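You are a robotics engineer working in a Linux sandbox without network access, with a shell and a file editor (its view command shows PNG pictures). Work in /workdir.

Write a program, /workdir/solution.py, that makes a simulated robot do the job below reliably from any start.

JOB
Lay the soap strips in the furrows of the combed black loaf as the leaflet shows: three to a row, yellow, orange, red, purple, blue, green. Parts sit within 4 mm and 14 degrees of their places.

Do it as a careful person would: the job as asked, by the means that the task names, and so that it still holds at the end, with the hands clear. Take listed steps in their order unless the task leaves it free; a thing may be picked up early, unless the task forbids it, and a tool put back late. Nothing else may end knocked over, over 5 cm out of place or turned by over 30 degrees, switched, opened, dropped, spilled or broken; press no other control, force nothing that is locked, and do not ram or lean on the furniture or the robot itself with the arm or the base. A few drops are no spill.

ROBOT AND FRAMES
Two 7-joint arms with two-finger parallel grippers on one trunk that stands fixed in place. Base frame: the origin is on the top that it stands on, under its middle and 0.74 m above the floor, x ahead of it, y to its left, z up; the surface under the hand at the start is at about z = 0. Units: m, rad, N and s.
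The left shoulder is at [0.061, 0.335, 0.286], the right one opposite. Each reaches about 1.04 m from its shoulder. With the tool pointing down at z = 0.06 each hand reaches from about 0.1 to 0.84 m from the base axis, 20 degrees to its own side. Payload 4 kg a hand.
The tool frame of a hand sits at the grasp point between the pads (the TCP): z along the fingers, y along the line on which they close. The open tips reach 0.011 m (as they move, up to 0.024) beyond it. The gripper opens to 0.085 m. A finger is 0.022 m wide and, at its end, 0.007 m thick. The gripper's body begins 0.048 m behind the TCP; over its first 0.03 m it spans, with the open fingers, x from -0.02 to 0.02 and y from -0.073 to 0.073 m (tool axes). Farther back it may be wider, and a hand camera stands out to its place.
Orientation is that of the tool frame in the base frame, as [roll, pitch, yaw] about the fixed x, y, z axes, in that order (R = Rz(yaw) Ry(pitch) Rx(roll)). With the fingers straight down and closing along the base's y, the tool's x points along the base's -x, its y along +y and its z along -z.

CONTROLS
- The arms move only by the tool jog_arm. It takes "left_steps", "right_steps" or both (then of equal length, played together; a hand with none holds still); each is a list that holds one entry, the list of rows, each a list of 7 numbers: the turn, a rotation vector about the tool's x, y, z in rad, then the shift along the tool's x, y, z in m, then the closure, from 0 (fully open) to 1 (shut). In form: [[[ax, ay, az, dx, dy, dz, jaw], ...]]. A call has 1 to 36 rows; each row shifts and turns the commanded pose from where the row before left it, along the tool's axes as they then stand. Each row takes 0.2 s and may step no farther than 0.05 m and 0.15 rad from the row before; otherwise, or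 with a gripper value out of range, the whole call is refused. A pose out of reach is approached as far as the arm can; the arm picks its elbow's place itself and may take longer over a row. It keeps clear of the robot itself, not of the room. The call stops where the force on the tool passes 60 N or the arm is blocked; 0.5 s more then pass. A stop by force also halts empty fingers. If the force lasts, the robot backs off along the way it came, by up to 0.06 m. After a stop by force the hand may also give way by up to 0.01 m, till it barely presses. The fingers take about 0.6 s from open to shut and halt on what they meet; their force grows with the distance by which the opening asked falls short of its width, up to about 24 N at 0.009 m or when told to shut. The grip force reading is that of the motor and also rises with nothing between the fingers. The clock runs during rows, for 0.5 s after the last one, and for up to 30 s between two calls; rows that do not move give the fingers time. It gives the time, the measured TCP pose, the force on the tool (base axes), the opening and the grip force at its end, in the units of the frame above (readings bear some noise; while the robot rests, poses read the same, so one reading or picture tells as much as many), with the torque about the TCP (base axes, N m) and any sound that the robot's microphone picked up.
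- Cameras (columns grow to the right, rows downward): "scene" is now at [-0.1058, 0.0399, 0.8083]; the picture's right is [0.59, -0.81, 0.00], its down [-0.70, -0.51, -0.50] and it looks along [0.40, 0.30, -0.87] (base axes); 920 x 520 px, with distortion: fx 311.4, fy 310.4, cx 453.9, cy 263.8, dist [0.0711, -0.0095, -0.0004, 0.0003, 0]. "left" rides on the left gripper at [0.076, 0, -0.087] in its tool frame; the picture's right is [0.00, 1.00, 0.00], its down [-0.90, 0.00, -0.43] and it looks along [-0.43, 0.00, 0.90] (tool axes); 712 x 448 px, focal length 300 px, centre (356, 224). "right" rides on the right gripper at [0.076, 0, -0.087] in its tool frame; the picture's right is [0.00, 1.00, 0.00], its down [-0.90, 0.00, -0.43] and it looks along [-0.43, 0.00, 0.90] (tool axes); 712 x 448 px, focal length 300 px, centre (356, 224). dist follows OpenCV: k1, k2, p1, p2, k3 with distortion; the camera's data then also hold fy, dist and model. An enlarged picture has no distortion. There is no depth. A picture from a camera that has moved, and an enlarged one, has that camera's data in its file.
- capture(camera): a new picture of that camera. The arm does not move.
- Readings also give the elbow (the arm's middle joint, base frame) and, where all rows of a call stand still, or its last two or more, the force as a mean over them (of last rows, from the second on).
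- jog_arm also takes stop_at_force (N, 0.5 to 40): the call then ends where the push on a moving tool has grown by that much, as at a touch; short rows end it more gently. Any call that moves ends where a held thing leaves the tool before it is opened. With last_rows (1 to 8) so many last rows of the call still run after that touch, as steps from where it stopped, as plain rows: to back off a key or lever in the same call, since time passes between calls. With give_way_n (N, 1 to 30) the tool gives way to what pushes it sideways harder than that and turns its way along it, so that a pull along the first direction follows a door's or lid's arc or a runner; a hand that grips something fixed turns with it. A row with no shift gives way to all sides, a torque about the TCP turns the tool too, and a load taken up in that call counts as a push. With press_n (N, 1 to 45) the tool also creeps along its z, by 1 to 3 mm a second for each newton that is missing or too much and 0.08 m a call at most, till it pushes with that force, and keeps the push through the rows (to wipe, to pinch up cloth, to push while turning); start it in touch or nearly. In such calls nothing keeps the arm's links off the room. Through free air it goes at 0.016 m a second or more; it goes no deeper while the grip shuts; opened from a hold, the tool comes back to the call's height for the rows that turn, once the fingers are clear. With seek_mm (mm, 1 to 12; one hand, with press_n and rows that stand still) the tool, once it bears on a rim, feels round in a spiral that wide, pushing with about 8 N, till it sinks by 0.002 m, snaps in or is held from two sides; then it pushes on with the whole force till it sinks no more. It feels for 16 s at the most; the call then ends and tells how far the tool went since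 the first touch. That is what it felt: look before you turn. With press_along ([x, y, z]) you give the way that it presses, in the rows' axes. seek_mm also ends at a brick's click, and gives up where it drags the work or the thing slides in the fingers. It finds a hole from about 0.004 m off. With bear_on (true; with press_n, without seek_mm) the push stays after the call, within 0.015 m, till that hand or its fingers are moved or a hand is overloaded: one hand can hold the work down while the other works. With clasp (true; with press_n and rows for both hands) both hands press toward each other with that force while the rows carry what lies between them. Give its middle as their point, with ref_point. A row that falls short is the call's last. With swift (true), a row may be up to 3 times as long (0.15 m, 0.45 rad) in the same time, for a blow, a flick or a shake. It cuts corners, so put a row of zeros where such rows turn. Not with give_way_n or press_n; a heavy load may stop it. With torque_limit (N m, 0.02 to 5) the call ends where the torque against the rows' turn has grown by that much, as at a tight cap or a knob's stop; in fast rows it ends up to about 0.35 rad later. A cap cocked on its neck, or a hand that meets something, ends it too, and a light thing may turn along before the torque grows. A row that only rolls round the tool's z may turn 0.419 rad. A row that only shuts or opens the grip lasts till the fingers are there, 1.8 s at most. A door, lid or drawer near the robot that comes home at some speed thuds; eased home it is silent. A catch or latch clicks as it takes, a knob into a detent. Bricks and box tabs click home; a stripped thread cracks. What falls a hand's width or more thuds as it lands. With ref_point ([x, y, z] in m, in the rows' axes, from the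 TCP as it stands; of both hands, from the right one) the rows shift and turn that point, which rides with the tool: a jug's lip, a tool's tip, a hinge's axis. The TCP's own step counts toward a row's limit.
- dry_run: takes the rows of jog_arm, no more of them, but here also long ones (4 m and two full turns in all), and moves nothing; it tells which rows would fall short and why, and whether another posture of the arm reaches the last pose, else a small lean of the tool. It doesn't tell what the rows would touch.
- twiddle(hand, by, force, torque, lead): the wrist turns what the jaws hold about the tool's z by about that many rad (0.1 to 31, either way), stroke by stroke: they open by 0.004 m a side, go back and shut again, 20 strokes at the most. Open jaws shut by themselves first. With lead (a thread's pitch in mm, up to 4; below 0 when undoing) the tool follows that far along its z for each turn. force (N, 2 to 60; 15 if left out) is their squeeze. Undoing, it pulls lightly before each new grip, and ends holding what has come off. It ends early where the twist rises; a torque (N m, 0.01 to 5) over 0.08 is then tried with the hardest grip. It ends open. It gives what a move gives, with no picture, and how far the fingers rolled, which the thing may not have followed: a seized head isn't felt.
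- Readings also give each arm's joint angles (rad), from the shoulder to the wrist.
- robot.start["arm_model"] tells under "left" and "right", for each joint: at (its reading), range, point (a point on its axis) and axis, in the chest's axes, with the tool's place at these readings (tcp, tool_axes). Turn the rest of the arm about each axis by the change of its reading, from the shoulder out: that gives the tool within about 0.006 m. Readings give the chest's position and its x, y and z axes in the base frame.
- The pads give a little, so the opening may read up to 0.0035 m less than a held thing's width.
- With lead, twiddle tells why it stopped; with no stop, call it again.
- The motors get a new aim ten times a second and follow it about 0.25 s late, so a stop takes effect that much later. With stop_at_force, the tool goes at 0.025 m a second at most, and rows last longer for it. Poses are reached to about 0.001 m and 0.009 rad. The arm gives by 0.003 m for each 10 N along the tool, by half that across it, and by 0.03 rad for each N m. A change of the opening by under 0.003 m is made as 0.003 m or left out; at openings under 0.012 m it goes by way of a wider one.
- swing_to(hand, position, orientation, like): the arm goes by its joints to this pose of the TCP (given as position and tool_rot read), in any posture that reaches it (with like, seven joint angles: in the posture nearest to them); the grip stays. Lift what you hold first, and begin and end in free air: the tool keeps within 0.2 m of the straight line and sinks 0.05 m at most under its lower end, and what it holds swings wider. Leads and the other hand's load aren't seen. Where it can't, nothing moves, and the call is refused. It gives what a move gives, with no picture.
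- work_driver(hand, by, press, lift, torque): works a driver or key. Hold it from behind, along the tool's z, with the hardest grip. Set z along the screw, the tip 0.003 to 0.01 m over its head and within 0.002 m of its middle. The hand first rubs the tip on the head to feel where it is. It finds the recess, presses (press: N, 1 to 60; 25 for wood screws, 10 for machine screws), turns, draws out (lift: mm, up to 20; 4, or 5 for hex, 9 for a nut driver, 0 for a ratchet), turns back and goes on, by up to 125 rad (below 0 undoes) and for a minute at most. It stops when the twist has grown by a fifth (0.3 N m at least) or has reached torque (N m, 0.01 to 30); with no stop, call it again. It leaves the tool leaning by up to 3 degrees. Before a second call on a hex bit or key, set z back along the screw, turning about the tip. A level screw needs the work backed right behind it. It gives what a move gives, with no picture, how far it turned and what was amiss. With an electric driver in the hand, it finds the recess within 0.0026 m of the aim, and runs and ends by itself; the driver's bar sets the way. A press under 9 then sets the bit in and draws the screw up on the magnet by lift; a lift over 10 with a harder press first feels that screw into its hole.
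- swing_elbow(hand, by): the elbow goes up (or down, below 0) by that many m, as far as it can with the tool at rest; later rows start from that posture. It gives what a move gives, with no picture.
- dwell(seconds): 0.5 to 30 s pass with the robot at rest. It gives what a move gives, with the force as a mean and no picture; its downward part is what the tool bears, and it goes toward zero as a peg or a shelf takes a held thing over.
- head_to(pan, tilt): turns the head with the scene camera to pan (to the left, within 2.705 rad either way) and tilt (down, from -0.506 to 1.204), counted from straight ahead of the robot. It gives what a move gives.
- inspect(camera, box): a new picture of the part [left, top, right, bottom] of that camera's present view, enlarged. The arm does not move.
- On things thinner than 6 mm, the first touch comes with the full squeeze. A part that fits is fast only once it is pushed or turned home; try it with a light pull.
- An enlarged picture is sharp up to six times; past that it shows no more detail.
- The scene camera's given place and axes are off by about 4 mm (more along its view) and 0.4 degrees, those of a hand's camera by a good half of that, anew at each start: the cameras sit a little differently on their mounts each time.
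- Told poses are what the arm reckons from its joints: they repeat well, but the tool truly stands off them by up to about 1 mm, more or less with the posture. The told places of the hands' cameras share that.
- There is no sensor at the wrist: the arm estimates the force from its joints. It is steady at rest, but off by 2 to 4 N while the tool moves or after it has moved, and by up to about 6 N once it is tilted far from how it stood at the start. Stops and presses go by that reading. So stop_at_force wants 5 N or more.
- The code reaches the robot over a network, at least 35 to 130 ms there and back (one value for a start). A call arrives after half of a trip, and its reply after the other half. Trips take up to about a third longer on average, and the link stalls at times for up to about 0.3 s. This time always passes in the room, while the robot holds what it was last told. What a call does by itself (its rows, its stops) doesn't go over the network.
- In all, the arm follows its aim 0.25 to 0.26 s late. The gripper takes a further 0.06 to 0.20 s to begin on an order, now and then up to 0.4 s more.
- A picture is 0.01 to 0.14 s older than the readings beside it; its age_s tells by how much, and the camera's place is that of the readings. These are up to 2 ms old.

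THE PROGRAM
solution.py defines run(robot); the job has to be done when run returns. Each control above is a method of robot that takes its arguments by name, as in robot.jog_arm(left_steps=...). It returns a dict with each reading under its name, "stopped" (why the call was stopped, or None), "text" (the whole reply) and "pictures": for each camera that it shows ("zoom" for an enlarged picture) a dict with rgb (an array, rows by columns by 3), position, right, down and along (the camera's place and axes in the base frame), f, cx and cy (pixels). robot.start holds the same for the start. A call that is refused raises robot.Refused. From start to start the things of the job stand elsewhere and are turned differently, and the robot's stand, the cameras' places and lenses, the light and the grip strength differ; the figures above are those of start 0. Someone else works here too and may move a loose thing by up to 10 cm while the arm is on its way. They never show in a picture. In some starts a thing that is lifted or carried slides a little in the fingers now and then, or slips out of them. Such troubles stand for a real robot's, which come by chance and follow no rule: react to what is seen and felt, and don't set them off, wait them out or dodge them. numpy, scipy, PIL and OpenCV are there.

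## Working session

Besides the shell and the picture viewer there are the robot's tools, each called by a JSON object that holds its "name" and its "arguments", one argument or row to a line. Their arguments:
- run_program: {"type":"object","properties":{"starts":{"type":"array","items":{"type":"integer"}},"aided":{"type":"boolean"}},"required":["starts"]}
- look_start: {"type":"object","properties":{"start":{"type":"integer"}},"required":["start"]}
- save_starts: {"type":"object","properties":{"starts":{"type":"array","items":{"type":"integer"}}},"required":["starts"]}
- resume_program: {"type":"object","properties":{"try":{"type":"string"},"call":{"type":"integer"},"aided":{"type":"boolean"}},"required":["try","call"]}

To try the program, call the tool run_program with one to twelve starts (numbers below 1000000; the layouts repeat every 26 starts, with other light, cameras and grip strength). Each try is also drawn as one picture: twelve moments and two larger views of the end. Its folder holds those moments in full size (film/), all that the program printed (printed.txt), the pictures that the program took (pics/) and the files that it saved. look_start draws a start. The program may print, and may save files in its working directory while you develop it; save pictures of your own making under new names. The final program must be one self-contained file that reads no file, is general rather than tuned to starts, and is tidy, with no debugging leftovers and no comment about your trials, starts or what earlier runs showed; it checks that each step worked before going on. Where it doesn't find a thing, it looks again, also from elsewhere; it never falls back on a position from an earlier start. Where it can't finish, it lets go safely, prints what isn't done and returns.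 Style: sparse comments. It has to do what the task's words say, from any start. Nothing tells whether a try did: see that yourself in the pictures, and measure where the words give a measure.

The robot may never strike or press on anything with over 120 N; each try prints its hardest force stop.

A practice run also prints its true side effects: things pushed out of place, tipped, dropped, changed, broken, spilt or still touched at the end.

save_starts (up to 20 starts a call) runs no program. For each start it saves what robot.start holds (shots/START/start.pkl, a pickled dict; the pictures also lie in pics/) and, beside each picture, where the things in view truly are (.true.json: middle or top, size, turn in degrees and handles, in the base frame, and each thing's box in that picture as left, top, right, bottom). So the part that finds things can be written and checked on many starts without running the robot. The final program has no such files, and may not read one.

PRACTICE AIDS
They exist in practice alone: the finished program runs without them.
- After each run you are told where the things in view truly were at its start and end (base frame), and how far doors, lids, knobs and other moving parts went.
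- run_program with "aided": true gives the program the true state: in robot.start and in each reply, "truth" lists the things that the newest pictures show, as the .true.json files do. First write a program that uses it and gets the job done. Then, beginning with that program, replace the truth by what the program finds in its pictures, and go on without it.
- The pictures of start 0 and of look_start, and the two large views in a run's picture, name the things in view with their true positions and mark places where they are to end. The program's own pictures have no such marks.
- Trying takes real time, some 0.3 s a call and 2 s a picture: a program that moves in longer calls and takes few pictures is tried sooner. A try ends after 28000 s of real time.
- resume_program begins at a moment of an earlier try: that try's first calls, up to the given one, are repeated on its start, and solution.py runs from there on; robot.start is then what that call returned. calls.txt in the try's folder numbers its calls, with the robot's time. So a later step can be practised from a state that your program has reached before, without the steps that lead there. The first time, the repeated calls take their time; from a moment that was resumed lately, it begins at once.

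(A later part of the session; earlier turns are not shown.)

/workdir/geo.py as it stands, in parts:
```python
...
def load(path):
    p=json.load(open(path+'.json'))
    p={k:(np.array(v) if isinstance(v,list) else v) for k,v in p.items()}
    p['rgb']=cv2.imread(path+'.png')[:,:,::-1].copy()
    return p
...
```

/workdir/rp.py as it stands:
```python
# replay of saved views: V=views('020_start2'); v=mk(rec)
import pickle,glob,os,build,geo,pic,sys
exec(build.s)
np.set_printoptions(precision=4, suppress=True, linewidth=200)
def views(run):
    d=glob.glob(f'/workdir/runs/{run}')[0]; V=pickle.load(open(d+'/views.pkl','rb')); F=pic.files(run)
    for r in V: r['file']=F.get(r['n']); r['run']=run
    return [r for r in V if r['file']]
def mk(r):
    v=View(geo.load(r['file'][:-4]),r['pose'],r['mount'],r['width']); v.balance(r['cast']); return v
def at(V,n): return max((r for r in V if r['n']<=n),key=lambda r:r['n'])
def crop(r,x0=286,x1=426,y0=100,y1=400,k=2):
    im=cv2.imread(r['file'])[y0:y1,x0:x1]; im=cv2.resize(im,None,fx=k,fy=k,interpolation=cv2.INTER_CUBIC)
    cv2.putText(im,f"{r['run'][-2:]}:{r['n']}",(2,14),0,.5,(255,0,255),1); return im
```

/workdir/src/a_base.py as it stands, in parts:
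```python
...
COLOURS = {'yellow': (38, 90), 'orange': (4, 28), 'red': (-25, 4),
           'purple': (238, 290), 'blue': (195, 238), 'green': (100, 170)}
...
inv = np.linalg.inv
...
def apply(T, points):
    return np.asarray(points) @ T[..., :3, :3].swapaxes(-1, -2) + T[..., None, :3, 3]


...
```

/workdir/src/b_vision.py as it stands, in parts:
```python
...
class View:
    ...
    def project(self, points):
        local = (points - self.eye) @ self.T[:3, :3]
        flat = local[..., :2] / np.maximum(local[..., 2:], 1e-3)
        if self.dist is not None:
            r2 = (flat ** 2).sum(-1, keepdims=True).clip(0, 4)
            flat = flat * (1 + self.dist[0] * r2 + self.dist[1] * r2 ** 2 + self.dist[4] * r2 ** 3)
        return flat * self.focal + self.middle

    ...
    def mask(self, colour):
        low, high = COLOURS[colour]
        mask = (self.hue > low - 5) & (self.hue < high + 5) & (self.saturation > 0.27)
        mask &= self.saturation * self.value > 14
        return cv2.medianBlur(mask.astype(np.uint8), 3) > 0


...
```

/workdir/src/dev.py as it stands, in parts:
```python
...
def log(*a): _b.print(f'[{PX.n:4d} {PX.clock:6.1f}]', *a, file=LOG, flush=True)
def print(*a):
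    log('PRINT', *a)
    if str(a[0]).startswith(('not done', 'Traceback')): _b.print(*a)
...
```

{"name": "run_program", "arguments": {
  "starts": [0,1,2,4,5,7,8,10],
  "aided": true
}}

```text
start 0: the program ran to its end; ended at 700 s after 427 calls; force stops 0; side effects: rb yellow1 is still touched; rb red1 is still touched; picture: runs/023_start0/film.png
truly, at the start (base frame, m): yellow soap strip middle [0.269, 0.417, 0.007], turned -41.0 degrees; yellow soap strip middle [0.281, 0.745, 0.007], turned 127.0 degrees; yellow soap strip middle [0.118, 0.621, 0.007], turned -65.0 degrees; orange soap strip middle [0.391, 0.706, 0.007], turned -23.0 degrees; orange soap strip middle [0.244, 0.329, 0.007], turned 19.0 degrees; orange soap strip middle [0.153, 0.162, 0.007], turned 151.0 degrees; red soap strip middle [0.239, 0.245, 0.007], turned 19.0 degrees; red soap strip middle [0.23, 0.536, 0.007], turned 4.0 degrees; red soap strip middle [0.49, 0.424, 0.007], turned -67.0 degrees; purple soap strip middle [0.054, 0.66, 0.007], turned -81.0 degrees; purple soap strip middle [0.443, 0.789, 0.007], turned -1.0 degrees; blue soap strip middle [0.265, 0.581, 0.007], turned 0.0 degrees; blue soap strip middle [0.166, 0.263, 0.007], turned -85.0 degrees; blue soap strip middle [0.38, 0.231, 0.007], turned 105.0 degrees; green soap strip middle [0.281, 0.148, 0.007], turned 7.0 degrees; green soap strip middle [0.263, 0.648, 0.007], turned -10.0 degrees
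truly, at the end (base frame, m): yellow soap strip middle [0.269, 0.417, 0.007], turned -41.0 degrees; yellow soap strip middle [0.275, -0.576, 0.377], turned -60.0 degrees; yellow soap strip middle [0.118, 0.621, 0.007], turned -65.0 degrees; orange soap strip middle [0.244, 0.329, 0.007], turned 19.0 degrees; orange soap strip middle [0.48, 0.211, 0.007], turned 0.0 degrees; red soap strip middle [0.239, 0.245, 0.007], turned 19.0 degrees; red soap strip middle [0.23, 0.537, 0.097], turned 4.0 degrees; red soap strip middle [0.49, 0.424, 0.007], turned -67.0 degrees; purple soap strip middle [0.51, 0.151, 0.007], turned 180.0 degrees; purple soap strip middle [0.124, 0.494, 0.007], turned 114.0 degrees; blue soap strip middle [0.265, 0.581, 0.007], turned 0.0 degrees; blue soap strip middle [0.166, 0.263, 0.007], turned -85.0 degrees; blue soap strip middle [0.38, 0.231, 0.007], turned 105.0 degrees; green soap strip middle [0.281, 0.148, 0.007], turned 7.0 degrees; green soap strip middle [0.263, 0.648, 0.007], turned -10.0 degrees; green soap strip middle [0.221, 0.494, 0.007], turned -4.0 degrees
not done: CAP

start 1: the program ran to its end; ended at 702 s after 446 calls; force stops 0; side effects: none; picture: runs/023_start1/film.png
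truly, at the start (base frame, m): yellow soap strip middle [0.247, 0.063, 0.007], turned 4.0 degrees; yellow soap strip middle [0.166, 0.355, 0.007], turned 175.0 degrees; yellow soap strip middle [0.31, 0.358, 0.007], turned 69.0 degrees; orange soap strip middle [0.134, -0.043, 0.007], turned -82.0 degrees; orange soap strip middle [0.245, -0.072, 0.007], turned -8.0 degrees; orange soap strip middle [0.38, -0.15, 0.007], turned -5.0 degrees; red soap strip middle [0.144, -0.173, 0.007], turned 29.0 degrees; red soap strip middle [0.157, 0.091, 0.007], turned -86.0 degrees; red soap strip middle [0.242, -0.016, 0.007], turned 2.0 degrees; purple soap strip middle [0.261, 0.28, 0.007], turned -85.0 degrees; purple soap strip middle [0.441, 0.318, 0.007], turned 158.0 degrees; purple soap strip middle [0.236, 0.026, 0.007], turned 0.0 degrees; blue soap strip middle [0.261, 0.181, 0.007], turned -12.0 degrees; blue soap strip middle [0.254, -0.152, 0.007], turned -7.0 degrees; blue soap strip middle [0.462, -0.207, 0.007], turned 149.0 degrees; green soap strip middle [0.205, -0.241, 0.007], turned -18.0 degrees
truly, at the end (base frame, m): yellow soap strip middle [0.247, 0.063, 0.007], turned 4.0 degrees; yellow soap strip middle [0.166, 0.355, 0.007], turned 175.0 degrees; yellow soap strip middle [0.31, 0.358, 0.007], turned 69.0 degrees; orange soap strip middle [0.134, -0.043, 0.007], turned -82.0 degrees; orange soap strip middle [0.21, -0.071, 0.007], turned -30.0 degrees; orange soap strip middle [0.38, -0.15, 0.007], turned -5.0 degrees; red soap strip middle [0.361, -0.22, 0.006], turned 0.0 degrees; red soap strip middle [0.157, 0.091, 0.007], turned -86.0 degrees; red soap strip middle [0.242, -0.016, 0.007], turned 2.0 degrees; purple soap strip middle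 [0.148, -0.162, 0.006], turned 59.0 degrees; purple soap strip middle [0.441, 0.318, 0.007], turned 158.0 degrees; purple soap strip middle [0.236, 0.026, 0.007], turned 0.0 degrees; blue soap strip middle [0.261, 0.181, 0.007], turned -12.0 degrees; blue soap strip middle [0.254, -0.152, 0.007], turned -7.0 degrees; blue soap strip middle [0.462, -0.207, 0.007], turned 149.0 degrees; green soap strip middle [0.205, -0.241, 0.007], turned -18.0 degrees
not done: CAP

start 2: the program ran to its end; ended at 701 s after 452 calls; force stops 0; side effects: rb red0 is still touched; picture: runs/023_start2/film.png
truly, at the start (base frame, m): yellow soap strip middle [0.238, 0.054, 0.007], turned 8.0 degrees; yellow soap strip middle [0.192, 0.386, 0.007], turned -157.0 degrees; yellow soap strip middle [0.38, 0.31, 0.007], turned -12.0 degrees; orange soap strip middle [0.264, 0.249, 0.007], turned 161.0 degrees; orange soap strip middle [0.124, 0.069, 0.007], turned -119.0 degrees; orange soap strip middle [0.387, -0.151, 0.007], turned 6.0 degrees; red soap strip middle [0.302, -0.225, 0.007], turned 104.0 degrees; red soap strip middle [0.258, 0.182, 0.007], turned 5.0 degrees; red soap strip middle [0.441, -0.256, 0.007], turned -173.0 degrees; purple soap strip middle [0.076, 0.237, 0.007], turned -155.0 degrees; purple soap strip middle [0.504, 0.344, 0.007], turned 4.0 degrees; purple soap strip middle [0.123, -0.045, 0.007], turned 108.0 degrees; blue soap strip middle [0.216, -0.076, 0.007], turned 12.0 degrees; blue soap strip middle [0.116, -0.18, 0.007], turned -103.0 degrees; blue soap strip middle [0.449, -0.2, 0.007], turned 20.0 degrees; green soap strip middle [0.206, -0.214, 0.007], turned -159.0 degrees
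truly, at the end (base frame, m): yellow soap strip middle [0.239, 0.019, 0.007], turned 90.0 degrees; yellow soap strip middle [0.192, 0.386, 0.007], turned -157.0 degrees; yellow soap strip middle [0.38, 0.31, 0.007], turned -12.0 degrees; orange soap strip middle [0.264, 0.249, 0.007], turned 161.0 degrees; orange soap strip middle [0.124, 0.069, 0.007], turned -119.0 degrees; orange soap strip middle [0.387, -0.151, 0.007], turned 6.0 degrees; red soap strip middle [0.479, -0.254, 0.105], turned 0.0 degrees; red soap strip middle [0.258, 0.182, 0.007], turned 5.0 degrees; red soap strip middle [0.441, -0.256, 0.007], turned -173.0 degrees; purple soap strip middle [0.076, 0.237, 0.007], turned -155.0 degrees; purple soap strip middle [0.504, 0.344, 0.007], turned 4.0 degrees; purple soap strip middle [0.179, 0.019, 0.007], turned -90.0 degrees; blue soap strip middle [0.216, -0.076, 0.007], turned 12.0 degrees; blue soap strip middle [0.116, -0.18, 0.007], turned -103.0 degrees; blue soap strip middle [0.449, -0.2, 0.007], turned 20.0 degrees; green soap strip middle [0.206, -0.214, 0.007], turned -159.0 degrees
not done: CAP

start 4: the program ran to its end; ended at 702 s after 393 calls; force stops 0; side effects: none; picture: runs/023_start4/film.png
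truly, at the start (base frame, m): yellow soap strip middle [0.298, 0.005, 0.007], turned -113.0 degrees; yellow soap strip middle [0.202, 0.559, 0.007], turned -3.0 degrees; yellow soap strip middle [0.123, 0.6, 0.007], turned -170.0 degrees; orange soap strip middle [0.174, 0.437, 0.007], turned -14.0 degrees; orange soap strip middle [0.262, 0.145, 0.007], turned -4.0 degrees; orange soap strip middle [0.151, 0.268, 0.007], turned -84.0 degrees; red soap strip middle [0.374, -0.012, 0.007], turned 73.0 degrees; red soap strip middle [0.23, 0.352, 0.007], turned 8.0 degrees; red soap strip middle [0.231, 0.202, 0.007], turned 168.0 degrees; purple soap strip middle [0.326, 0.549, 0.007], turned -150.0 degrees; purple soap strip middle [0.257, 0.255, 0.007], turned -166.0 degrees; blue soap strip middle [0.235, 0.392, 0.007], turned 1.0 degrees; blue soap strip middle [0.216, 0.091, 0.007], turned -19.0 degrees; blue soap strip middle [0.466, 0.035, 0.007], turned 70.0 degrees; green soap strip middle [0.174, -0.005, 0.007], turned 74.0 degrees; green soap strip middle [0.249, 0.477, 0.007], turned 1.0 degrees
truly, at the end (base frame, m): yellow soap strip middle [0.298, 0.005, 0.007], turned -113.0 degrees; yellow soap strip middle [0.123, 0.6, 0.007], turned -170.0 degrees; orange soap strip middle [0.174, 0.437, 0.007], turned -14.0 degrees; orange soap strip middle [0.51, -0.016, 0.006], turned 61.0 degrees; orange soap strip middle [0.151, 0.268, 0.007], turned -84.0 degrees; red soap strip middle [0.374, -0.012, 0.007], turned 73.0 degrees; red soap strip middle [0.23, 0.352, 0.007], turned 8.0 degrees; red soap strip middle [0.231, 0.202, 0.007], turned 168.0 degrees; purple soap strip middle [0.257, 0.255, 0.007], turned -166.0 degrees; blue soap strip middle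 [0.235, 0.392, 0.007], turned 1.0 degrees; blue soap strip middle [0.216, 0.091, 0.007], turned -19.0 degrees; blue soap strip middle [0.451, 0.013, 0.006], turned 60.0 degrees; green soap strip middle [0.174, -0.005, 0.007], turned 74.0 degrees; green soap strip middle [0.249, 0.477, 0.007], turned 1.0 degrees; green soap strip middle [0.262, 0.305, 0.007], turned 1.0 degrees; orange divider middle [0.389, -0.099, 0.031], turned 0.0 degrees
not done: CAP

start 5: the program ran to its end; ended at 703 s after 387 calls; force stops 0; side effects: none; picture: runs/023_start5/film.png
truly, at the start (base frame, m): yellow soap strip middle [0.375, 0.016, 0.007], turned -94.0 degrees; yellow soap strip middle [0.266, 0.484, 0.007], turned 174.0 degrees; yellow soap strip middle [0.497, 0.532, 0.007], turned -1.0 degrees; orange soap strip middle [0.265, 0.434, 0.007], turned 5.0 degrees; orange soap strip middle [0.255, 0.073, 0.007], turned -18.0 degrees; orange soap strip middle [0.236, -0.087, 0.007], turned 0.0 degrees; red soap strip middle [0.464, 0.044, 0.007], turned 30.0 degrees; red soap strip middle [0.265, 0.185, 0.007], turned -18.0 degrees; purple soap strip middle [0.22, 0.328, 0.007], turned 2.0 degrees; purple soap strip middle [0.369, 0.533, 0.007], turned -127.0 degrees; purple soap strip middle [0.094, 0.207, 0.007], turned 70.0 degrees; blue soap strip middle [0.255, 0.378, 0.007], turned 1.0 degrees; blue soap strip middle [0.251, -0.004, 0.007], turned -157.0 degrees; blue soap strip middle [0.044, 0.121, 0.007], turned 99.0 degrees; green soap strip middle [0.57, -0.032, 0.007], turned -176.0 degrees; green soap strip middle [0.225, 0.252, 0.007], turned 160.0 degrees
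truly, at the end (base frame, m): yellow soap strip middle [0.359, 0.011, 0.007], turned 60.0 degrees; yellow soap strip middle [0.266, 0.484, 0.007], turned 174.0 degrees; yellow soap strip middle [0.497, 0.532, 0.007], turned -1.0 degrees; orange soap strip middle [0.265, 0.434, 0.007], turned 5.0 degrees; orange soap strip middle [0.255, 0.073, 0.007], turned -18.0 degrees; orange soap strip middle [0.239, -0.077, 0.006], turned -179.0 degrees; red soap strip middle [0.464, 0.044, 0.007], turned 30.0 degrees; red soap strip middle [0.202, 0.218, 0.006], turned -16.0 degrees; purple soap strip middle [0.22, 0.328, 0.007], turned 2.0 degrees; purple soap strip middle [0.478, -0.02, 0.007], turned 30.0 degrees; purple soap strip middle [0.094, 0.207, 0.007], turned 70.0 degrees; blue soap strip middle [0.255, 0.378, 0.007], turned 1.0 degrees; blue soap strip middle [0.251, -0.004, 0.007], turned -157.0 degrees; blue soap strip middle [0.044, 0.121, 0.007], turned 99.0 degrees; green soap strip middle [0.57, -0.032, 0.007], turned -176.0 degrees; green soap strip middle [0.226, 0.254, 0.007], turned 162.0 degrees
not done: CAP

start 7: the program ran to its end; ended at 701 s after 401 calls; force stops 0; side effects: rb purple1 is still touched; picture: runs/023_start7/film.png
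truly, at the start (base frame, m): yellow soap strip middle [0.26, 0.553, 0.007], turned -170.0 degrees; yellow soap strip middle [0.273, 0.769, 0.007], turned 3.0 degrees; yellow soap strip middle [0.407, 0.7, 0.007], turned -3.0 degrees; orange soap strip middle [0.249, 0.599, 0.007], turned 3.0 degrees; orange soap strip middle [0.254, 0.33, 0.007], turned 0.0 degrees; orange soap strip middle [0.382, 0.27, 0.007], turned 4.0 degrees; red soap strip middle [0.212, 0.128, 0.007], turned -57.0 degrees; red soap strip middle [0.079, 0.696, 0.007], turned -83.0 degrees; red soap strip middle [0.219, 0.366, 0.007], turned -1.0 degrees; purple soap strip middle [0.29, 0.718, 0.007], turned 4.0 degrees; purple soap strip middle [0.453, 0.755, 0.007], turned 0.0 degrees; purple soap strip middle [0.106, 0.499, 0.007], turned -54.0 degrees; blue soap strip middle [0.141, 0.594, 0.007], turned -137.0 degrees; blue soap strip middle [0.195, 0.236, 0.007], turned -111.0 degrees; blue soap strip middle [0.476, 0.209, 0.007], turned -143.0 degrees; green soap strip middle [0.315, 0.217, 0.007], turned 10.0 degrees
truly, at the end (base frame, m): 
not done: CAP

start 8: the program ran to its end; ended at 701 s after 490 calls; force stops 0; side effects: none; picture: runs/023_start8/film.png
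truly, at the start (base frame, m): yellow soap strip middle [0.088, -0.159, 0.007], turned 77.0 degrees; yellow soap strip middle [0.304, 0.32, 0.007], turned -18.0 degrees; yellow soap strip middle [0.361, 0.379, 0.007], turned -13.0 degrees; orange soap strip middle [0.15, 0.019, 0.007], turned 69.0 degrees; orange soap strip middle [0.22, -0.078, 0.007], turned -3.0 degrees; orange soap strip middle [0.48, -0.148, 0.007], turned -79.0 degrees; red soap strip middle [0.149, -0.265, 0.007], turned -166.0 degrees; red soap strip middle [0.24, 0.142, 0.007], turned 1.0 degrees; red soap strip middle [0.26, 0.014, 0.007], turned -11.0 degrees; purple soap strip middle [0.092, 0.165, 0.007], turned 129.0 degrees; purple soap strip middle [0.177, 0.388, 0.007], turned 13.0 degrees; purple soap strip middle [0.239, 0.075, 0.007], turned 13.0 degrees; blue soap strip middle [0.222, 0.209, 0.007], turned 12.0 degrees; blue soap strip middle [0.209, -0.139, 0.007], turned 19.0 degrees; blue soap strip middle [0.391, -0.254, 0.007], turned 1.0 degrees; green soap strip middle [0.409, -0.167, 0.007], turned -70.0 degrees
truly, at the end (base frame, m): yellow soap strip middle [0.286, -0.098, 0.007], turned -31.0 degrees; yellow soap strip middle [0.304, 0.32, 0.007], turned -18.0 degrees; yellow soap strip middle [0.361, 0.379, 0.007], turned -13.0 degrees; orange soap strip middle [0.15, 0.019, 0.007], turned 69.0 degrees; orange soap strip middle [0.329, -0.19, 0.007], turned 150.0 degrees; orange soap strip middle [0.48, -0.148, 0.007], turned -79.0 degrees; red soap strip middle [0.149, -0.265, 0.007], turned -166.0 degrees; red soap strip middle [0.24, 0.142, 0.007], turned 1.0 degrees; red soap strip middle [0.26, 0.014, 0.007], turned -11.0 degrees; purple soap strip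 middle [0.538, -0.279, 0.007], turned -180.0 degrees; purple soap strip middle [0.177, 0.388, 0.007], turned 13.0 degrees; purple soap strip middle [0.239, 0.075, 0.007], turned 13.0 degrees; blue soap strip middle [0.538, -0.219, 0.007], turned 30.0 degrees; blue soap strip middle [0.209, -0.139, 0.007], turned 19.0 degrees; blue soap strip middle [0.391, -0.254, 0.007], turned 1.0 degrees; green soap strip middle [0.409, -0.167, 0.007], turned -70.0 degrees
not done: CAP

start 10: the program ran to its end; ended at 429 s after 263 calls; force stops 0; side effects: rb blue0 is still touched; picture: runs/023_start10/film.png
truly, at the start (base frame, m): yellow soap strip middle [0.261, 0.446, 0.007], turned 37.0 degrees; yellow soap strip middle [0.168, 0.628, 0.007], turned 97.0 degrees; yellow soap strip middle [0.506, 0.722, 0.007], turned -169.0 degrees; orange soap strip middle [0.118, 0.478, 0.007], turned -98.0 degrees; orange soap strip middle [0.206, 0.319, 0.007], turned 29.0 degrees; orange soap strip middle [0.179, 0.126, 0.007], turned 41.0 degrees; red soap strip middle [0.376, 0.163, 0.007], turned -10.0 degrees; red soap strip middle [0.37, 0.709, 0.007], turned -6.0 degrees; red soap strip middle [0.198, 0.251, 0.007], turned -18.0 degrees; purple soap strip middle [0.088, 0.726, 0.007], turned 132.0 degrees; purple soap strip middle [0.391, 0.754, 0.007], turned 10.0 degrees; purple soap strip middle [0.171, 0.388, 0.007], turned 2.0 degrees; blue soap strip middle [0.256, 0.565, 0.007], turned -1.0 degrees; blue soap strip middle [0.315, 0.257, 0.007], turned -177.0 degrees; blue soap strip middle [0.164, 0.19, 0.007], turned 2.0 degrees; green soap strip middle [0.527, 0.153, 0.007], turned 156.0 degrees
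truly, at the end (base frame, m): yellow soap strip middle [0.261, 0.446, 0.007], turned 37.0 degrees; yellow soap strip middle [0.449, 0.212, 0.007], turned 180.0 degrees; yellow soap strip middle [0.506, 0.722, 0.007], turned -169.0 degrees; orange soap strip middle [0.206, 0.319, 0.007], turned 29.0 degrees; orange soap strip middle [0.312, -0.506, 0.007], turned -69.0 degrees; red soap strip middle [0.312, -0.549, 0.006], turned 114.0 degrees; red soap strip middle [0.37, 0.709, 0.007], turned -6.0 degrees; red soap strip middle [0.198, 0.251, 0.007], turned -18.0 degrees; purple soap strip middle [0.415, 0.089, 0.025], turned 175.0 degrees; purple soap strip middle [0.391, 0.754, 0.007], turned 10.0 degrees; purple soap strip middle [0.171, 0.388, 0.007], turned 2.0 degrees; blue soap strip middle [0.275, -0.577, 0.376], turned -60.0 degrees; blue soap strip middle [0.315, 0.257, 0.007], turned -177.0 degrees; blue soap strip middle [0.164, 0.19, 0.007], turned 2.0 degrees; green soap strip middle [0.527, 0.153, 0.007], turned 156.0 degrees; green soap strip middle [0.249, 0.707, 0.007], turned 36.0 degrees
```

```bash
cd /workdir; for s in 0 1 2 4 5 7 8 10; do echo "== $s: $(grep -c hand_over runs/023_start$s/log.txt) $(grep STATE runs/023_start$s/log.txt | awk '{print substr($(NF-4),1,1) $(NF-3) "/" $(NF-1)*10000}' | tr '\n' ' ')"; grep -E "PRINT|Traceback|REACH" runs/023_start$s/log.txt | cut -c1-125 | sed 's/the commanded.*//' | head -9; done; grep -h "dry:" runs/023_start*/log.txt | sed 's/.*(row [0-9]*: //; s/;.*//' | sort | uniq -c
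```

```text
== 0: 12 o0/129 o90/147 o180/129 o90/145 o0/129 p0/129 p90/145 p180/129 p90/145 p180/129 p90/145 p0/129 y0/129 r0/129 
[  53   74.1] PRINT the fingers closed to 0.0000 m on a orange strip
[ 411  677.0] PRINT there is no free spot to put a strip down
[ 414  681.2] PRINT there is no free spot to put a strip down
[ 428  700.4] PRINT not done: CAP
== 1: 14 o0/129 o90/144 o180/129 o90/144 o0/129 r0/129 r90/148 r0/129 r90/144 r180/129 r90/144 r180/129 p0/129 p90/144 p180/129 
[ 447  701.5] PRINT not done: CAP
== 2: 14 y0/127 y90/143 y0/127 y90/149 y180/127 y90/143 y0/127 p0/127 p90/149 p0/127 p90/143 p180/127 p89/143 p0/127 r0/127 r90/149 
[ 453  700.7] PRINT not done: CAP
== 4: 12 b0/129 b90/148 b180/129 b90/144 b180/129 b90/144 b180/129 o0/129 o90/144 o0/129 o90/144 o180/129 
[ 394  701.5] PRINT not done: CAP
== 5: 9 p0/127 p90/143 p0/127 y0/127 y90/143 y0/127 y90/143 y0/127 o0/127 o90/143 o0/127 
[  34   45.7] PRINT left arm stopped: stopped in row 5 (left hand): the held thing left the tool; 
[  45   58.0] PRINT the fingers closed to 0.0000 m on a red strip
[ 387  703.0] PRINT right arm stopped: stopped in row 27 (right hand): the held thing left the tool; 
[ 388  703.0] PRINT not done: CAP
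== 7: 12 o0/128 o90/144 o0/128 o90/148 o180/128 o90/144 o180/128 b0/128 b90/148 b180/128 b90/144 p0/128 
[ 247  421.1] PRINT the fingers closed to 0.0000 m on a blue strip
[ 331  569.3] PRINT there is no free spot to put a strip down
[ 367  640.5] PRINT there is no free spot to put a strip down
[ 370  644.4] PRINT there is no free spot to put a strip down
[ 370  644.4] PRINT a blue strip lies out of reach
[ 381  663.0] PRINT a blue strip lies out of reach
[ 402  700.6] PRINT not done: CAP
== 8: 15 o0/127 o90/145 o180/127 o90/145 o0/127 y0/127 y90/145 y132/155 y131/155 y90/147 y0/127 b0/127 b90/145 b1/127 b90/145 b0/127 p0/127 p90/145 
[ 192  267.3] PRINT right arm stopped: stopped in row 5 (right hand): the held thing left the tool; 
[ 210  292.2] PRINT left arm fell short
[ 491  700.5] PRINT not done: CAP
== 10: 7 y0/129 y90/147 y0/129 y90/143 y0/129 r0/129 p0/129 b0/129 
[ 187  301.4] PRINT there is no free spot to put a strip down
[ 190  305.4] PRINT there is no free spot to put a strip down
[ 210  343.0] PRINT there is no free spot to put a strip down
[ 213  346.9] PRINT there is no free spot to put a strip down
[ 213  346.9] PRINT a purple strip lies out of reach
[ 215  348.5] PRINT there is no free spot to put a strip down
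[ 215  348.5] PRINT a purple strip lies out of reach
[ 217  350.4] PRINT there is no free spot to put a strip down
[ 217  350.4] PRINT a purple strip lies out of reach
```

```bash
cd /workdir
cat > t.py <<'E'
from rp import *
for run,n in (('023_start0',53),('023_start5',45),('023_start7',247)):
    L=[l[:150] for l in open(f'runs/{run}/log.txt') if n-14<=int(l[1:5])<=n+5 and 'PRINT' not in l]; print(run,*L,sep='',end='')
    V=views(run); col=[c for c in COLOURS if c in [l for l in L if 'closed' in l][0]][0]
    for r in V:
        if n-7<=r['n']<=n+4: print(r['n'],r['pose'][:3,3],[(t['centre'],t['yaw'],t['tilt']) for t in r['truth'] if col in t['name'] and np.linalg.norm(t['centre'][:2]-r['pose'][:2,3])<.15])
E
python t.py
```

```text
023_start0[  41   55.3]     release force [ 2.7 -0.5  2.1] z 0.0319 w 0.0129
[  44   58.2]   now orange(0.450,0.211,90) 0
[  44   58.2] pick orange(0.450,0.211,90)
[  44   58.2] park right
[  53   74.1]   pick TROUBLE the fingers closed to 0.0000 m on a orange strip
[  53   74.1] recover
[  56   77.8]   now orange(0.507,0.204,90) 0
[  56   77.8] pick orange(0.507,0.204,90)
49 [0.4484 0.2105 0.1182] [([0.449, 0.209, 0.007], 90.0, 0)]
50 [0.4484 0.2105 0.1182] [([0.449, 0.209, 0.007], 90.0, 0)]
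56 [0.4488 0.2101 0.1206] [([0.507, 0.203, 0.007], 90.0, 0)]
023_start5[  34   45.7]    STOP stopped in row 5 (left hand): the held thing left the tool; the commanded pose is now the measured one
[  34   45.7]    SOUND heard: thud
[  34   45.7]   pick TROUBLE left arm stopped: stopped in row 5 (left hand): the held thing left the tool; the commanded pose is now the measured one
[  34   45.7] recover
[  37   49.1]   now red(0.274,0.218,163) 90
[  37   49.1] pick red(0.274,0.218,163)
[  45   58.0]   pick TROUBLE the fingers closed to 0.0000 m on a red strip
[  45   58.0] recover
[  48   61.9]   now red(0.200,0.232,163) 90
[  48   61.9] pick red(0.200,0.232,163)
[  48   61.9] drag red(0.200,0.232,163)
[  48   61.9] look_at red(0.200,0.232,163) list
[  48   61.9] park left
40 [0.2797 0.1948 0.1193] [([0.273, 0.217, 0.006], -17.0, 90)]
41 [0.2797 0.1948 0.1193] [([0.273, 0.217, 0.006], -17.0, 90)]
48 [0.2795 0.1952 0.1189] [([0.201, 0.231, 0.006], -17.0, 90)]
023_start7[ 235  404.0]     release force [ 0.2  0.3 -2. ] z 0.0306 w 0.0144
[ 238  406.8]   now orange(0.539,0.181,30) 90
[ 238  406.8] pick blue(0.142,0.596,43)
[ 238  406.8] park right
[ 247  421.1]   pick TROUBLE the fingers closed to 0.0000 m on a blue strip
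[ 247  421.1] recover
[ 250  424.8]   now blue(0.218,0.582,39) 0
[ 250  424.8] pick blue(0.218,0.582,39)
243 [0.1413 0.5956 0.1204] [([0.141, 0.594, 0.007], -137.0, 0)]
244 [0.1413 0.5956 0.1204] [([0.141, 0.594, 0.007], -137.0, 0)]
250 [0.1403 0.595  0.1207] [([0.217, 0.582, 0.007], -141.0, 0)]
```

```bash
cd /workdir && cat > t3.py <<'E'
from rp import *
D=[]
for s in (0,1,2,4,5,7,8,10):
    V=[r for r in views(f'023_start{s}') if 'kind' in r and r['state'] is not None]
    G=[r for r in V if r['kind']=='grip']
    for a,b in zip(G,G[1:]):
        if a['colour']==b['colour'] and 80<a['state']<100 and 'turn' in a and (b['state']<10 or b['state']>170): a['top']=a['turn']*(1 if b['state']<10 else -1)
    D+=V
pickle.dump(D,open('roll.pkl','wb'))
ims={}
for r in D:
    if r['kind']=='grip':
        v=mk(r); x,y=np.meshgrid(np.arange(.05,-.05,-.00025),np.arange(-.01,.01,.00025),indexing='ij')
        u=v.project(apply(r['strip'],np.stack([x,y,0*x+.007],-1))).astype(np.float32)
        im=cv2.remap(v.rgb,u[...,0],u[...,1],cv2.INTER_LINEAR)[...,::-1].astype(np.uint8).copy()
        cv2.putText(im,f"{r['state']} {r.get('top','')}",(2,12),0,.45,(255,0,255),1); ims.setdefault(round(r['state']/90),[]).append(im)
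rng=np.random.default_rng(0)
cv2.imwrite('v/a.png',np.vstack([np.hstack([ims[k][i][:330] for i in np.linspace(0,len(ims[k])-1,18).astype(int)]) for k in (0,2,1)]))
print({k:len(v) for k,v in ims.items()})
E
python t3.py
```

```text
{0: 46, 1: 43, 2: 17}
```

View /workdir/v/a.png

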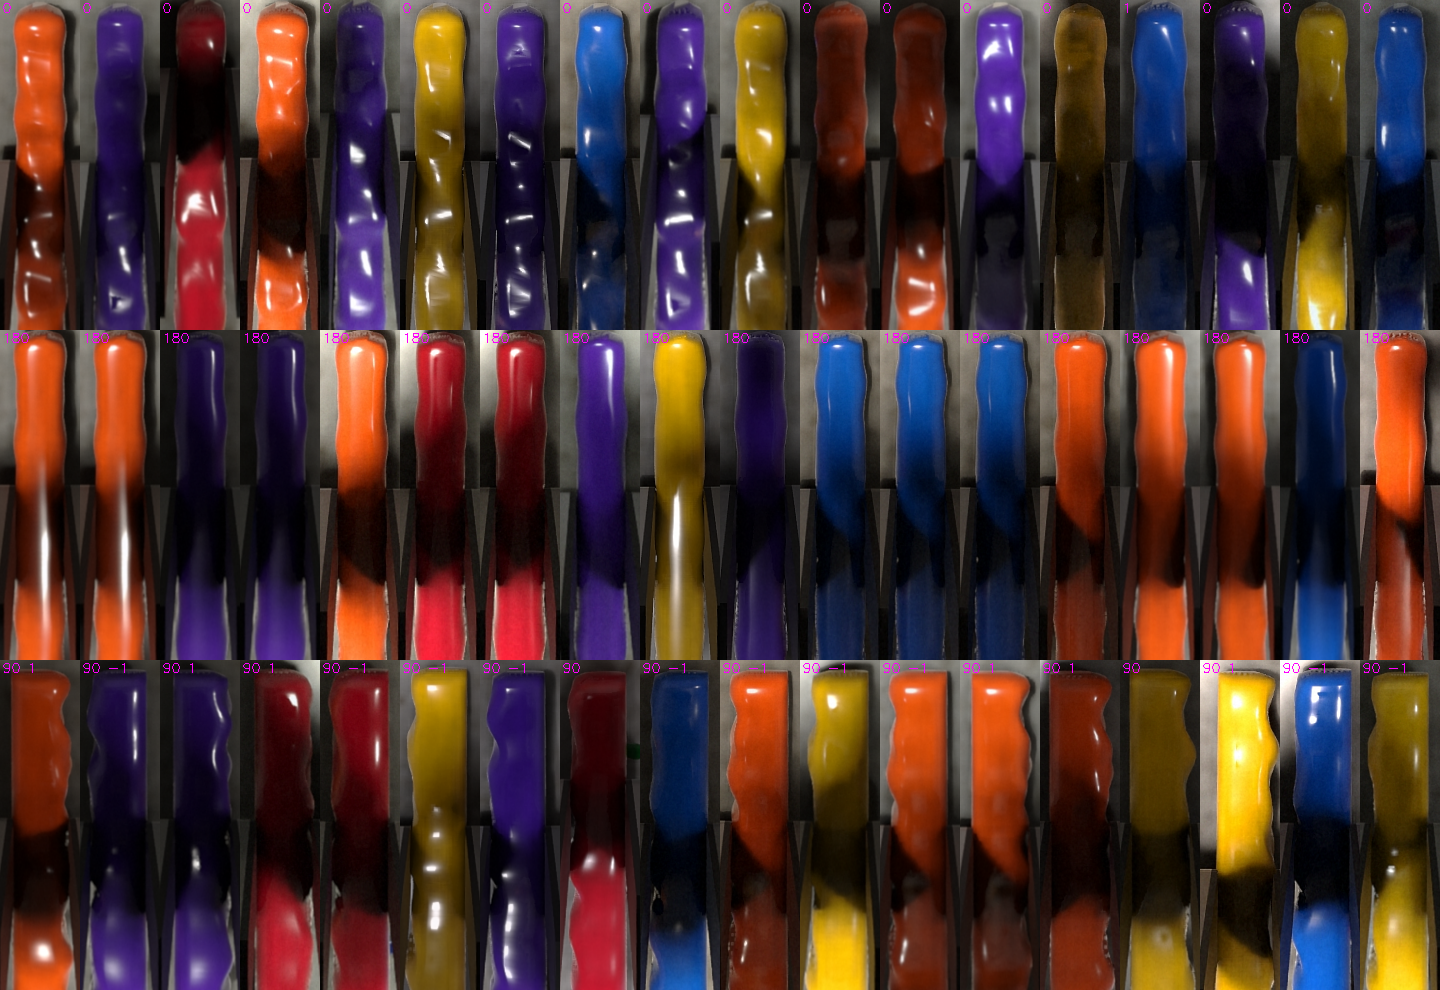

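```bash
cd /workdir && cat > t3.py <<'E'
from rp import *
from scipy.ndimage import gaussian_filter,gaussian_filter1d,median_filter
D=pickle.load(open('roll.pkl','rb')); out={}
def waves(v,colour,P,xs):
    x,y=np.meshgrid(xs,np.arange(-.011,.011,.0001),indexing='ij')
    u=v.project(apply(P,np.stack([x,y,0*x+.007],-1)))
    m=map_coordinates(v.mask(colour).astype(np.float32),u[...,::-1].transpose(2,0,1),order=1)>.5
    res=[]
    for e in (y[0][m.argmax(1)],y[0][::-1][m[:,::-1].argmax(1)]):
        e=median_filter(e,5); res.append(np.abs(e-np.polyval(np.polyfit(xs,e,1),xs)).mean()*1000)
    return np.array(res)
for r in D:
    if r['kind']=='plain': continue
    v=mk(r); k=round(r['state']/45)*45
    xs=np.arange(-.04,.04,.0005)
    if r['kind']=='grip':
        xs=xs[apply(inv(r['pose'])@r['strip'],np.c_[xs,0*xs,0*xs])[:,0]>.014]
        if len(xs)<30: continue
    w=waves(v,r['colour'],r['strip'],xs)
    x,y=np.meshgrid(xs,np.arange(-.004,.004,.00025),indexing='ij')
    u=v.project(apply(r['strip'],np.stack([x,y,0*x+.013],-1)))
    I=np.log(map_coordinates(v.rgb.sum(2),u[...,::-1].transpose(2,0,1),order=1)+30)
    f=np.abs(gaussian_filter(I,(1.5,2))-gaussian_filter(I,(4,2)))
    out.setdefault((r['kind'],k),[]).append((np.percentile(f,75)*100,f.mean()*100,w.min(),w.max(),w.max()/w.min(), r.get('top',0)*np.sign(w[1]-w[0])))
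for k in sorted(out):
    A=np.array(out[k]); print(k,len(A),'top agree',(A[:,5]>0).sum(),(A[:,5]<0).sum())
    for j,n in enumerate(('p75','mean','wmin','wmax','ratio')): print('   ',n,np.percentile(A[:,j],(0,10,50,90,100)).round(2))
E
python t3.py
```

```text
('grip', 0) 42 top agree 0 0
    p75 [1.5  2.32 4.34 7.08 9.03]
    mean [1.24 1.7  3.46 5.24 8.31]
    wmin [0.1  0.13 0.19 0.24 0.49]
    wmax [0.17 0.18 0.22 0.28 0.97]
    ratio [1.01 1.02 1.19 1.43 2.  ]
('grip', 90) 40 top agree 37 0
    p75 [0.68 1.3  2.17 3.65 4.69]
    mean [0.54 1.02 1.83 2.76 3.7 ]
    wmin [0.03 0.04 0.05 0.1  0.31]
    wmax [0.15 0.27 0.55 0.73 0.91]
    ratio [ 1.24  3.68  9.57 16.01 20.71]
('grip', 135) 2 top agree 0 0
    p75 [1.11 1.14 1.29 1.44 1.48]
    mean [0.82 0.85 0.95 1.05 1.08]
    wmin [0.07 0.08 0.1  0.12 0.13]
    wmax [0.18 0.19 0.19 0.2  0.2 ]
    ratio [1.57 1.66 2.04 2.41 2.5 ]
('grip', 180) 17 top agree 0 0
    p75 [0.79 1.15 1.62 2.24 2.63]
    mean [0.59 0.88 1.33 1.75 1.92]
    wmin [0.15 0.15 0.18 0.26 0.28]
    wmax [0.16 0.17 0.21 0.29 0.34]
    ratio [1.01 1.02 1.13 1.31 1.39]
('hover', 0) 52 top agree 0 0
    p75 [ 1.57  3.4   6.42 10.01 12.93]
    mean [1.54 2.83 4.61 6.91 9.34]
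    wmin [0.15 0.17 0.2  0.23 0.27]
    wmax [0.19 0.2  0.23 0.25 0.33]
    ratio [1.   1.02 1.12 1.27 1.47]
('hover', 90) 43 top agree 0 0
    p75 [1.23 1.73 4.56 8.66 9.36]
    mean [1.16 1.58 3.5  5.91 6.4 ]
    wmin [0.03 0.06 0.07 0.1  0.14]
    wmax [0.34 0.37 0.48 0.57 0.61]
    ratio [ 3.3   4.16  6.58  9.11 20.41]
('hover', 135) 2 top agree 0 0
    p75 [1.01 1.01 1.01 1.01 1.01]
    mean [0.82 0.82 0.84 0.85 0.86]
    wmin [0.12 0.12 0.12 0.13 0.13]
    wmax [0.31 0.31 0.31 0.31 0.31]
    ratio [2.44 2.46 2.55 2.63 2.65]
('hover', 180) 17 top agree 0 0
    p75 [0.51 0.52 0.73 1.18 1.24]
    mean [0.38 0.4  0.59 0.93 0.96]
    wmin [0.17 0.18 0.19 0.23 0.23]
    wmax [0.19 0.19 0.21 0.23 0.24]
    ratio [1.   1.01 1.08 1.12 1.17]
```

```bash
cd /workdir && cat > t3.py <<'E'
from rp import *
from scipy.ndimage import gaussian_filter
D=[r for r in pickle.load(open('roll.pkl','rb')) if r['kind']=='hover' and round(r['state']/45) in (0,4)]
S=[]
for r in D:
    v=mk(r); x,y=np.meshgrid(np.arange(-.04,.04,.00025),np.arange(-.004,.004,.00025),indexing='ij')
    u=v.project(apply(r['strip'],np.stack([x,y,0*x+.013],-1)))
    S.append(map_coordinates(v.rgb.sum(2),u[...,::-1].transpose(2,0,1),order=1))
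up=np.array([r['state']<45 for r in D])
for a,b,c in ((3,8,4),(4,10,6),(6,14,6),(3,8,8),(2,5,4),(8,20,6)):
  for p in (50,65,75):
    F=np.array([np.percentile(np.abs(gaussian_filter(np.log(I+30),(a,c))-gaussian_filter(np.log(I+30),(b,c))),p)*100 for I in S])
    print(a,b,c,p,np.sort(F[up])[[0,1,2,5,26]].round(2),np.sort(F[~up])[[8,-3,-2,-1]].round(2))
E
python t3.py; grep -B3 "left the tool" runs/019_start1/printed.txt | grep -v PRINT | cut -c1-130 | head -20; grep -B7 -m1 "row 27" runs/023_start5/log.txt | cut -c1-130;  grep -B3 -A6 -m1 "left the tool" runs/023_start8/log.txt | cut -c1-130
```

```text
3 8 4 50 [0.75 1.01 1.01 1.54 3.16] [0.31 0.58 0.6  0.63]
3 8 4 65 [1.11 1.42 1.49 2.5  4.74] [0.47 0.79 0.83 0.84]
3 8 4 75 [1.61 1.86 2.   3.32 6.1 ] [0.62 1.04 1.04 1.06]
4 10 6 50 [0.92 1.09 1.11 1.82 3.36] [0.34 0.74 0.76 0.82]
4 10 6 65 [1.32 1.53 1.64 2.94 4.69] [0.54 1.04 1.06 1.09]
4 10 6 75 [2.   2.   2.2  3.65 5.97] [0.71 1.28 1.31 1.32]
6 14 6 50 [1.23 1.3  1.37 2.13 3.51] [0.51 1.04 1.13 1.15]
6 14 6 65 [1.78 1.81 1.83 3.13 5.09] [0.74 1.55 1.6  1.62]
6 14 6 75 [2.18 2.3  2.31 4.03 6.07] [1.04 1.94 2.04 2.2 ]
3 8 8 50 [0.68 0.91 0.92 1.51 3.07] [0.25 0.55 0.55 0.6 ]
3 8 8 65 [1.06 1.3  1.38 2.42 4.38] [0.39 0.76 0.77 0.77]
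3 8 8 75 [1.63 1.71 1.82 2.96 5.35] [0.52 0.91 0.93 0.93]
2 5 4 50 [0.4  0.49 0.65 0.84 1.81] [0.21 0.3  0.3  0.3 ]
2 5 4 65 [0.61 0.75 1.01 1.3  3.03] [0.31 0.4  0.42 0.44]
2 5 4 75 [0.9  1.02 1.37 1.93 4.07] [0.39 0.5  0.54 0.56]
8 20 6 50 [1.43 1.63 1.73 2.43 3.81] [0.81 1.74 1.82 1.84]
8 20 6 65 [2.19 2.31 2.31 3.38 5.46] [1.2  2.49 2.5  2.76]
8 20 6 75 [2.77 2.88 2.89 4.35 6.6 ] [1.83 3.08 3.37 3.6 ]
[ 177  198.2  12.8] lay <right direct=True gap=19 w=0.0129 at=0.000 p=0 r=0> (1, 0)
[ 185  207.7  12.9]   -> False
[ 185  207.7  12.9] set_down <right direct=True gap=19 w=0.0129 at=0.000 p=0 r=0>
[ 188  211.8  13.0]    STOP stopped in row 1 (right hand): the held thing left the tool; the commanded pose is now the measured on
[ 188  211.8  13.0]   set_down TROUBLE right arm stopped: stopped in row 1 (right hand): the held thing left the tool; the command
right arm stopped: stopped in row 1 (right hand): the held thing left the tool; the commanded pose is now the measured one
--
[ 444  516.1  22.9]   judge (3, 2) [-0.6755  0.6428] 0.2 err 0.20 fill 0.95 true [0.382, 0.18, 0.099] yaw 91.0 tilt 0 seat [0.3828
[ 444  516.1  22.9]   -> True
[ 444  516.1  23.0] pick blue(0.255,-0.154,174)
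[ 452  526.7  23.3]    STOP stopped in row 5 (left hand): the held thing left the tool; the commanded pose is now the measured one
[ 452  526.7  23.3]   pick TROUBLE left arm stopped: stopped in row 5 (left hand): the held thing left the tool; the commanded pos
left arm stopped: stopped in row 5 (left hand): the held thing left the tool; the commanded pose is now the measured one
--
[ 884 1038.5  44.9] lay <left direct=True gap=17 w=0.0129 at=0.000 p=0 r=0> (4, 2)
[ 888 1044.3  45.0]   -> False
[ 888 1044.3  45.0] set_down <left direct=True gap=17 w=0.0129 at=0.000 p=0 r=0>
[ 890 1047.2  45.2]    STOP stopped in row 11 (left hand): the held thing left the tool; the commanded pose is now the measured on
[ 890 1047.2  45.2]    SOUND heard: thud
[ 890 1047.2  45.2]   set_down TROUBLE left arm stopped: stopped in row 11 (left hand): the held thing left the tool; the commande
[ 372  667.5]     ends [1.8 0.2]
[ 373  667.5] STATE orange 0 w 0.0127 True
[ 374  669.2]   -> <left direct=True gap=21 w=0.0127 at=0.000 p=0 r=0> held [ 0.001  -0.0002] q [ 0.714  0.665 -0.777  1.803  0.57
[ 374  669.2] hand_over left int64
[ 381  687.7]     release force [ 0.2  2.6 -0.6] z 0.1263 w 0.0127
[ 383  690.6] set_down right
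[ 383  690.6] park left
[ 387  703.0]    STOP stopped in row 27 (right hand): the held thing left the tool; the commanded pose is now the measured one
[ 182  259.6] pick yellow(0.541,-0.250,30)
[ 190  265.6]     ends [ 0.2 -4.4]
[ 191  265.6] STATE yellow 90 w 0.0145 True
[ 192  267.3]    STOP stopped in row 5 (right hand): the held thing left the tool; the commanded pose is now the measured one
[ 192  267.3]   pick TROUBLE right arm stopped: stopped in row 5 (right hand): the held thing left the tool; the commanded pose is
[ 192  267.3] PRINT right arm stopped: stopped in row 5 (right hand): the held thing left the tool; the commanded pose is now the 
[ 192  267.3] recover
[ 195  270.8]   now yellow(0.558,-0.277,29) 132
[ 195  270.8] pick yellow(0.558,-0.277,29)
[ 203  277.1]     ends [-0.  -8.4]
```

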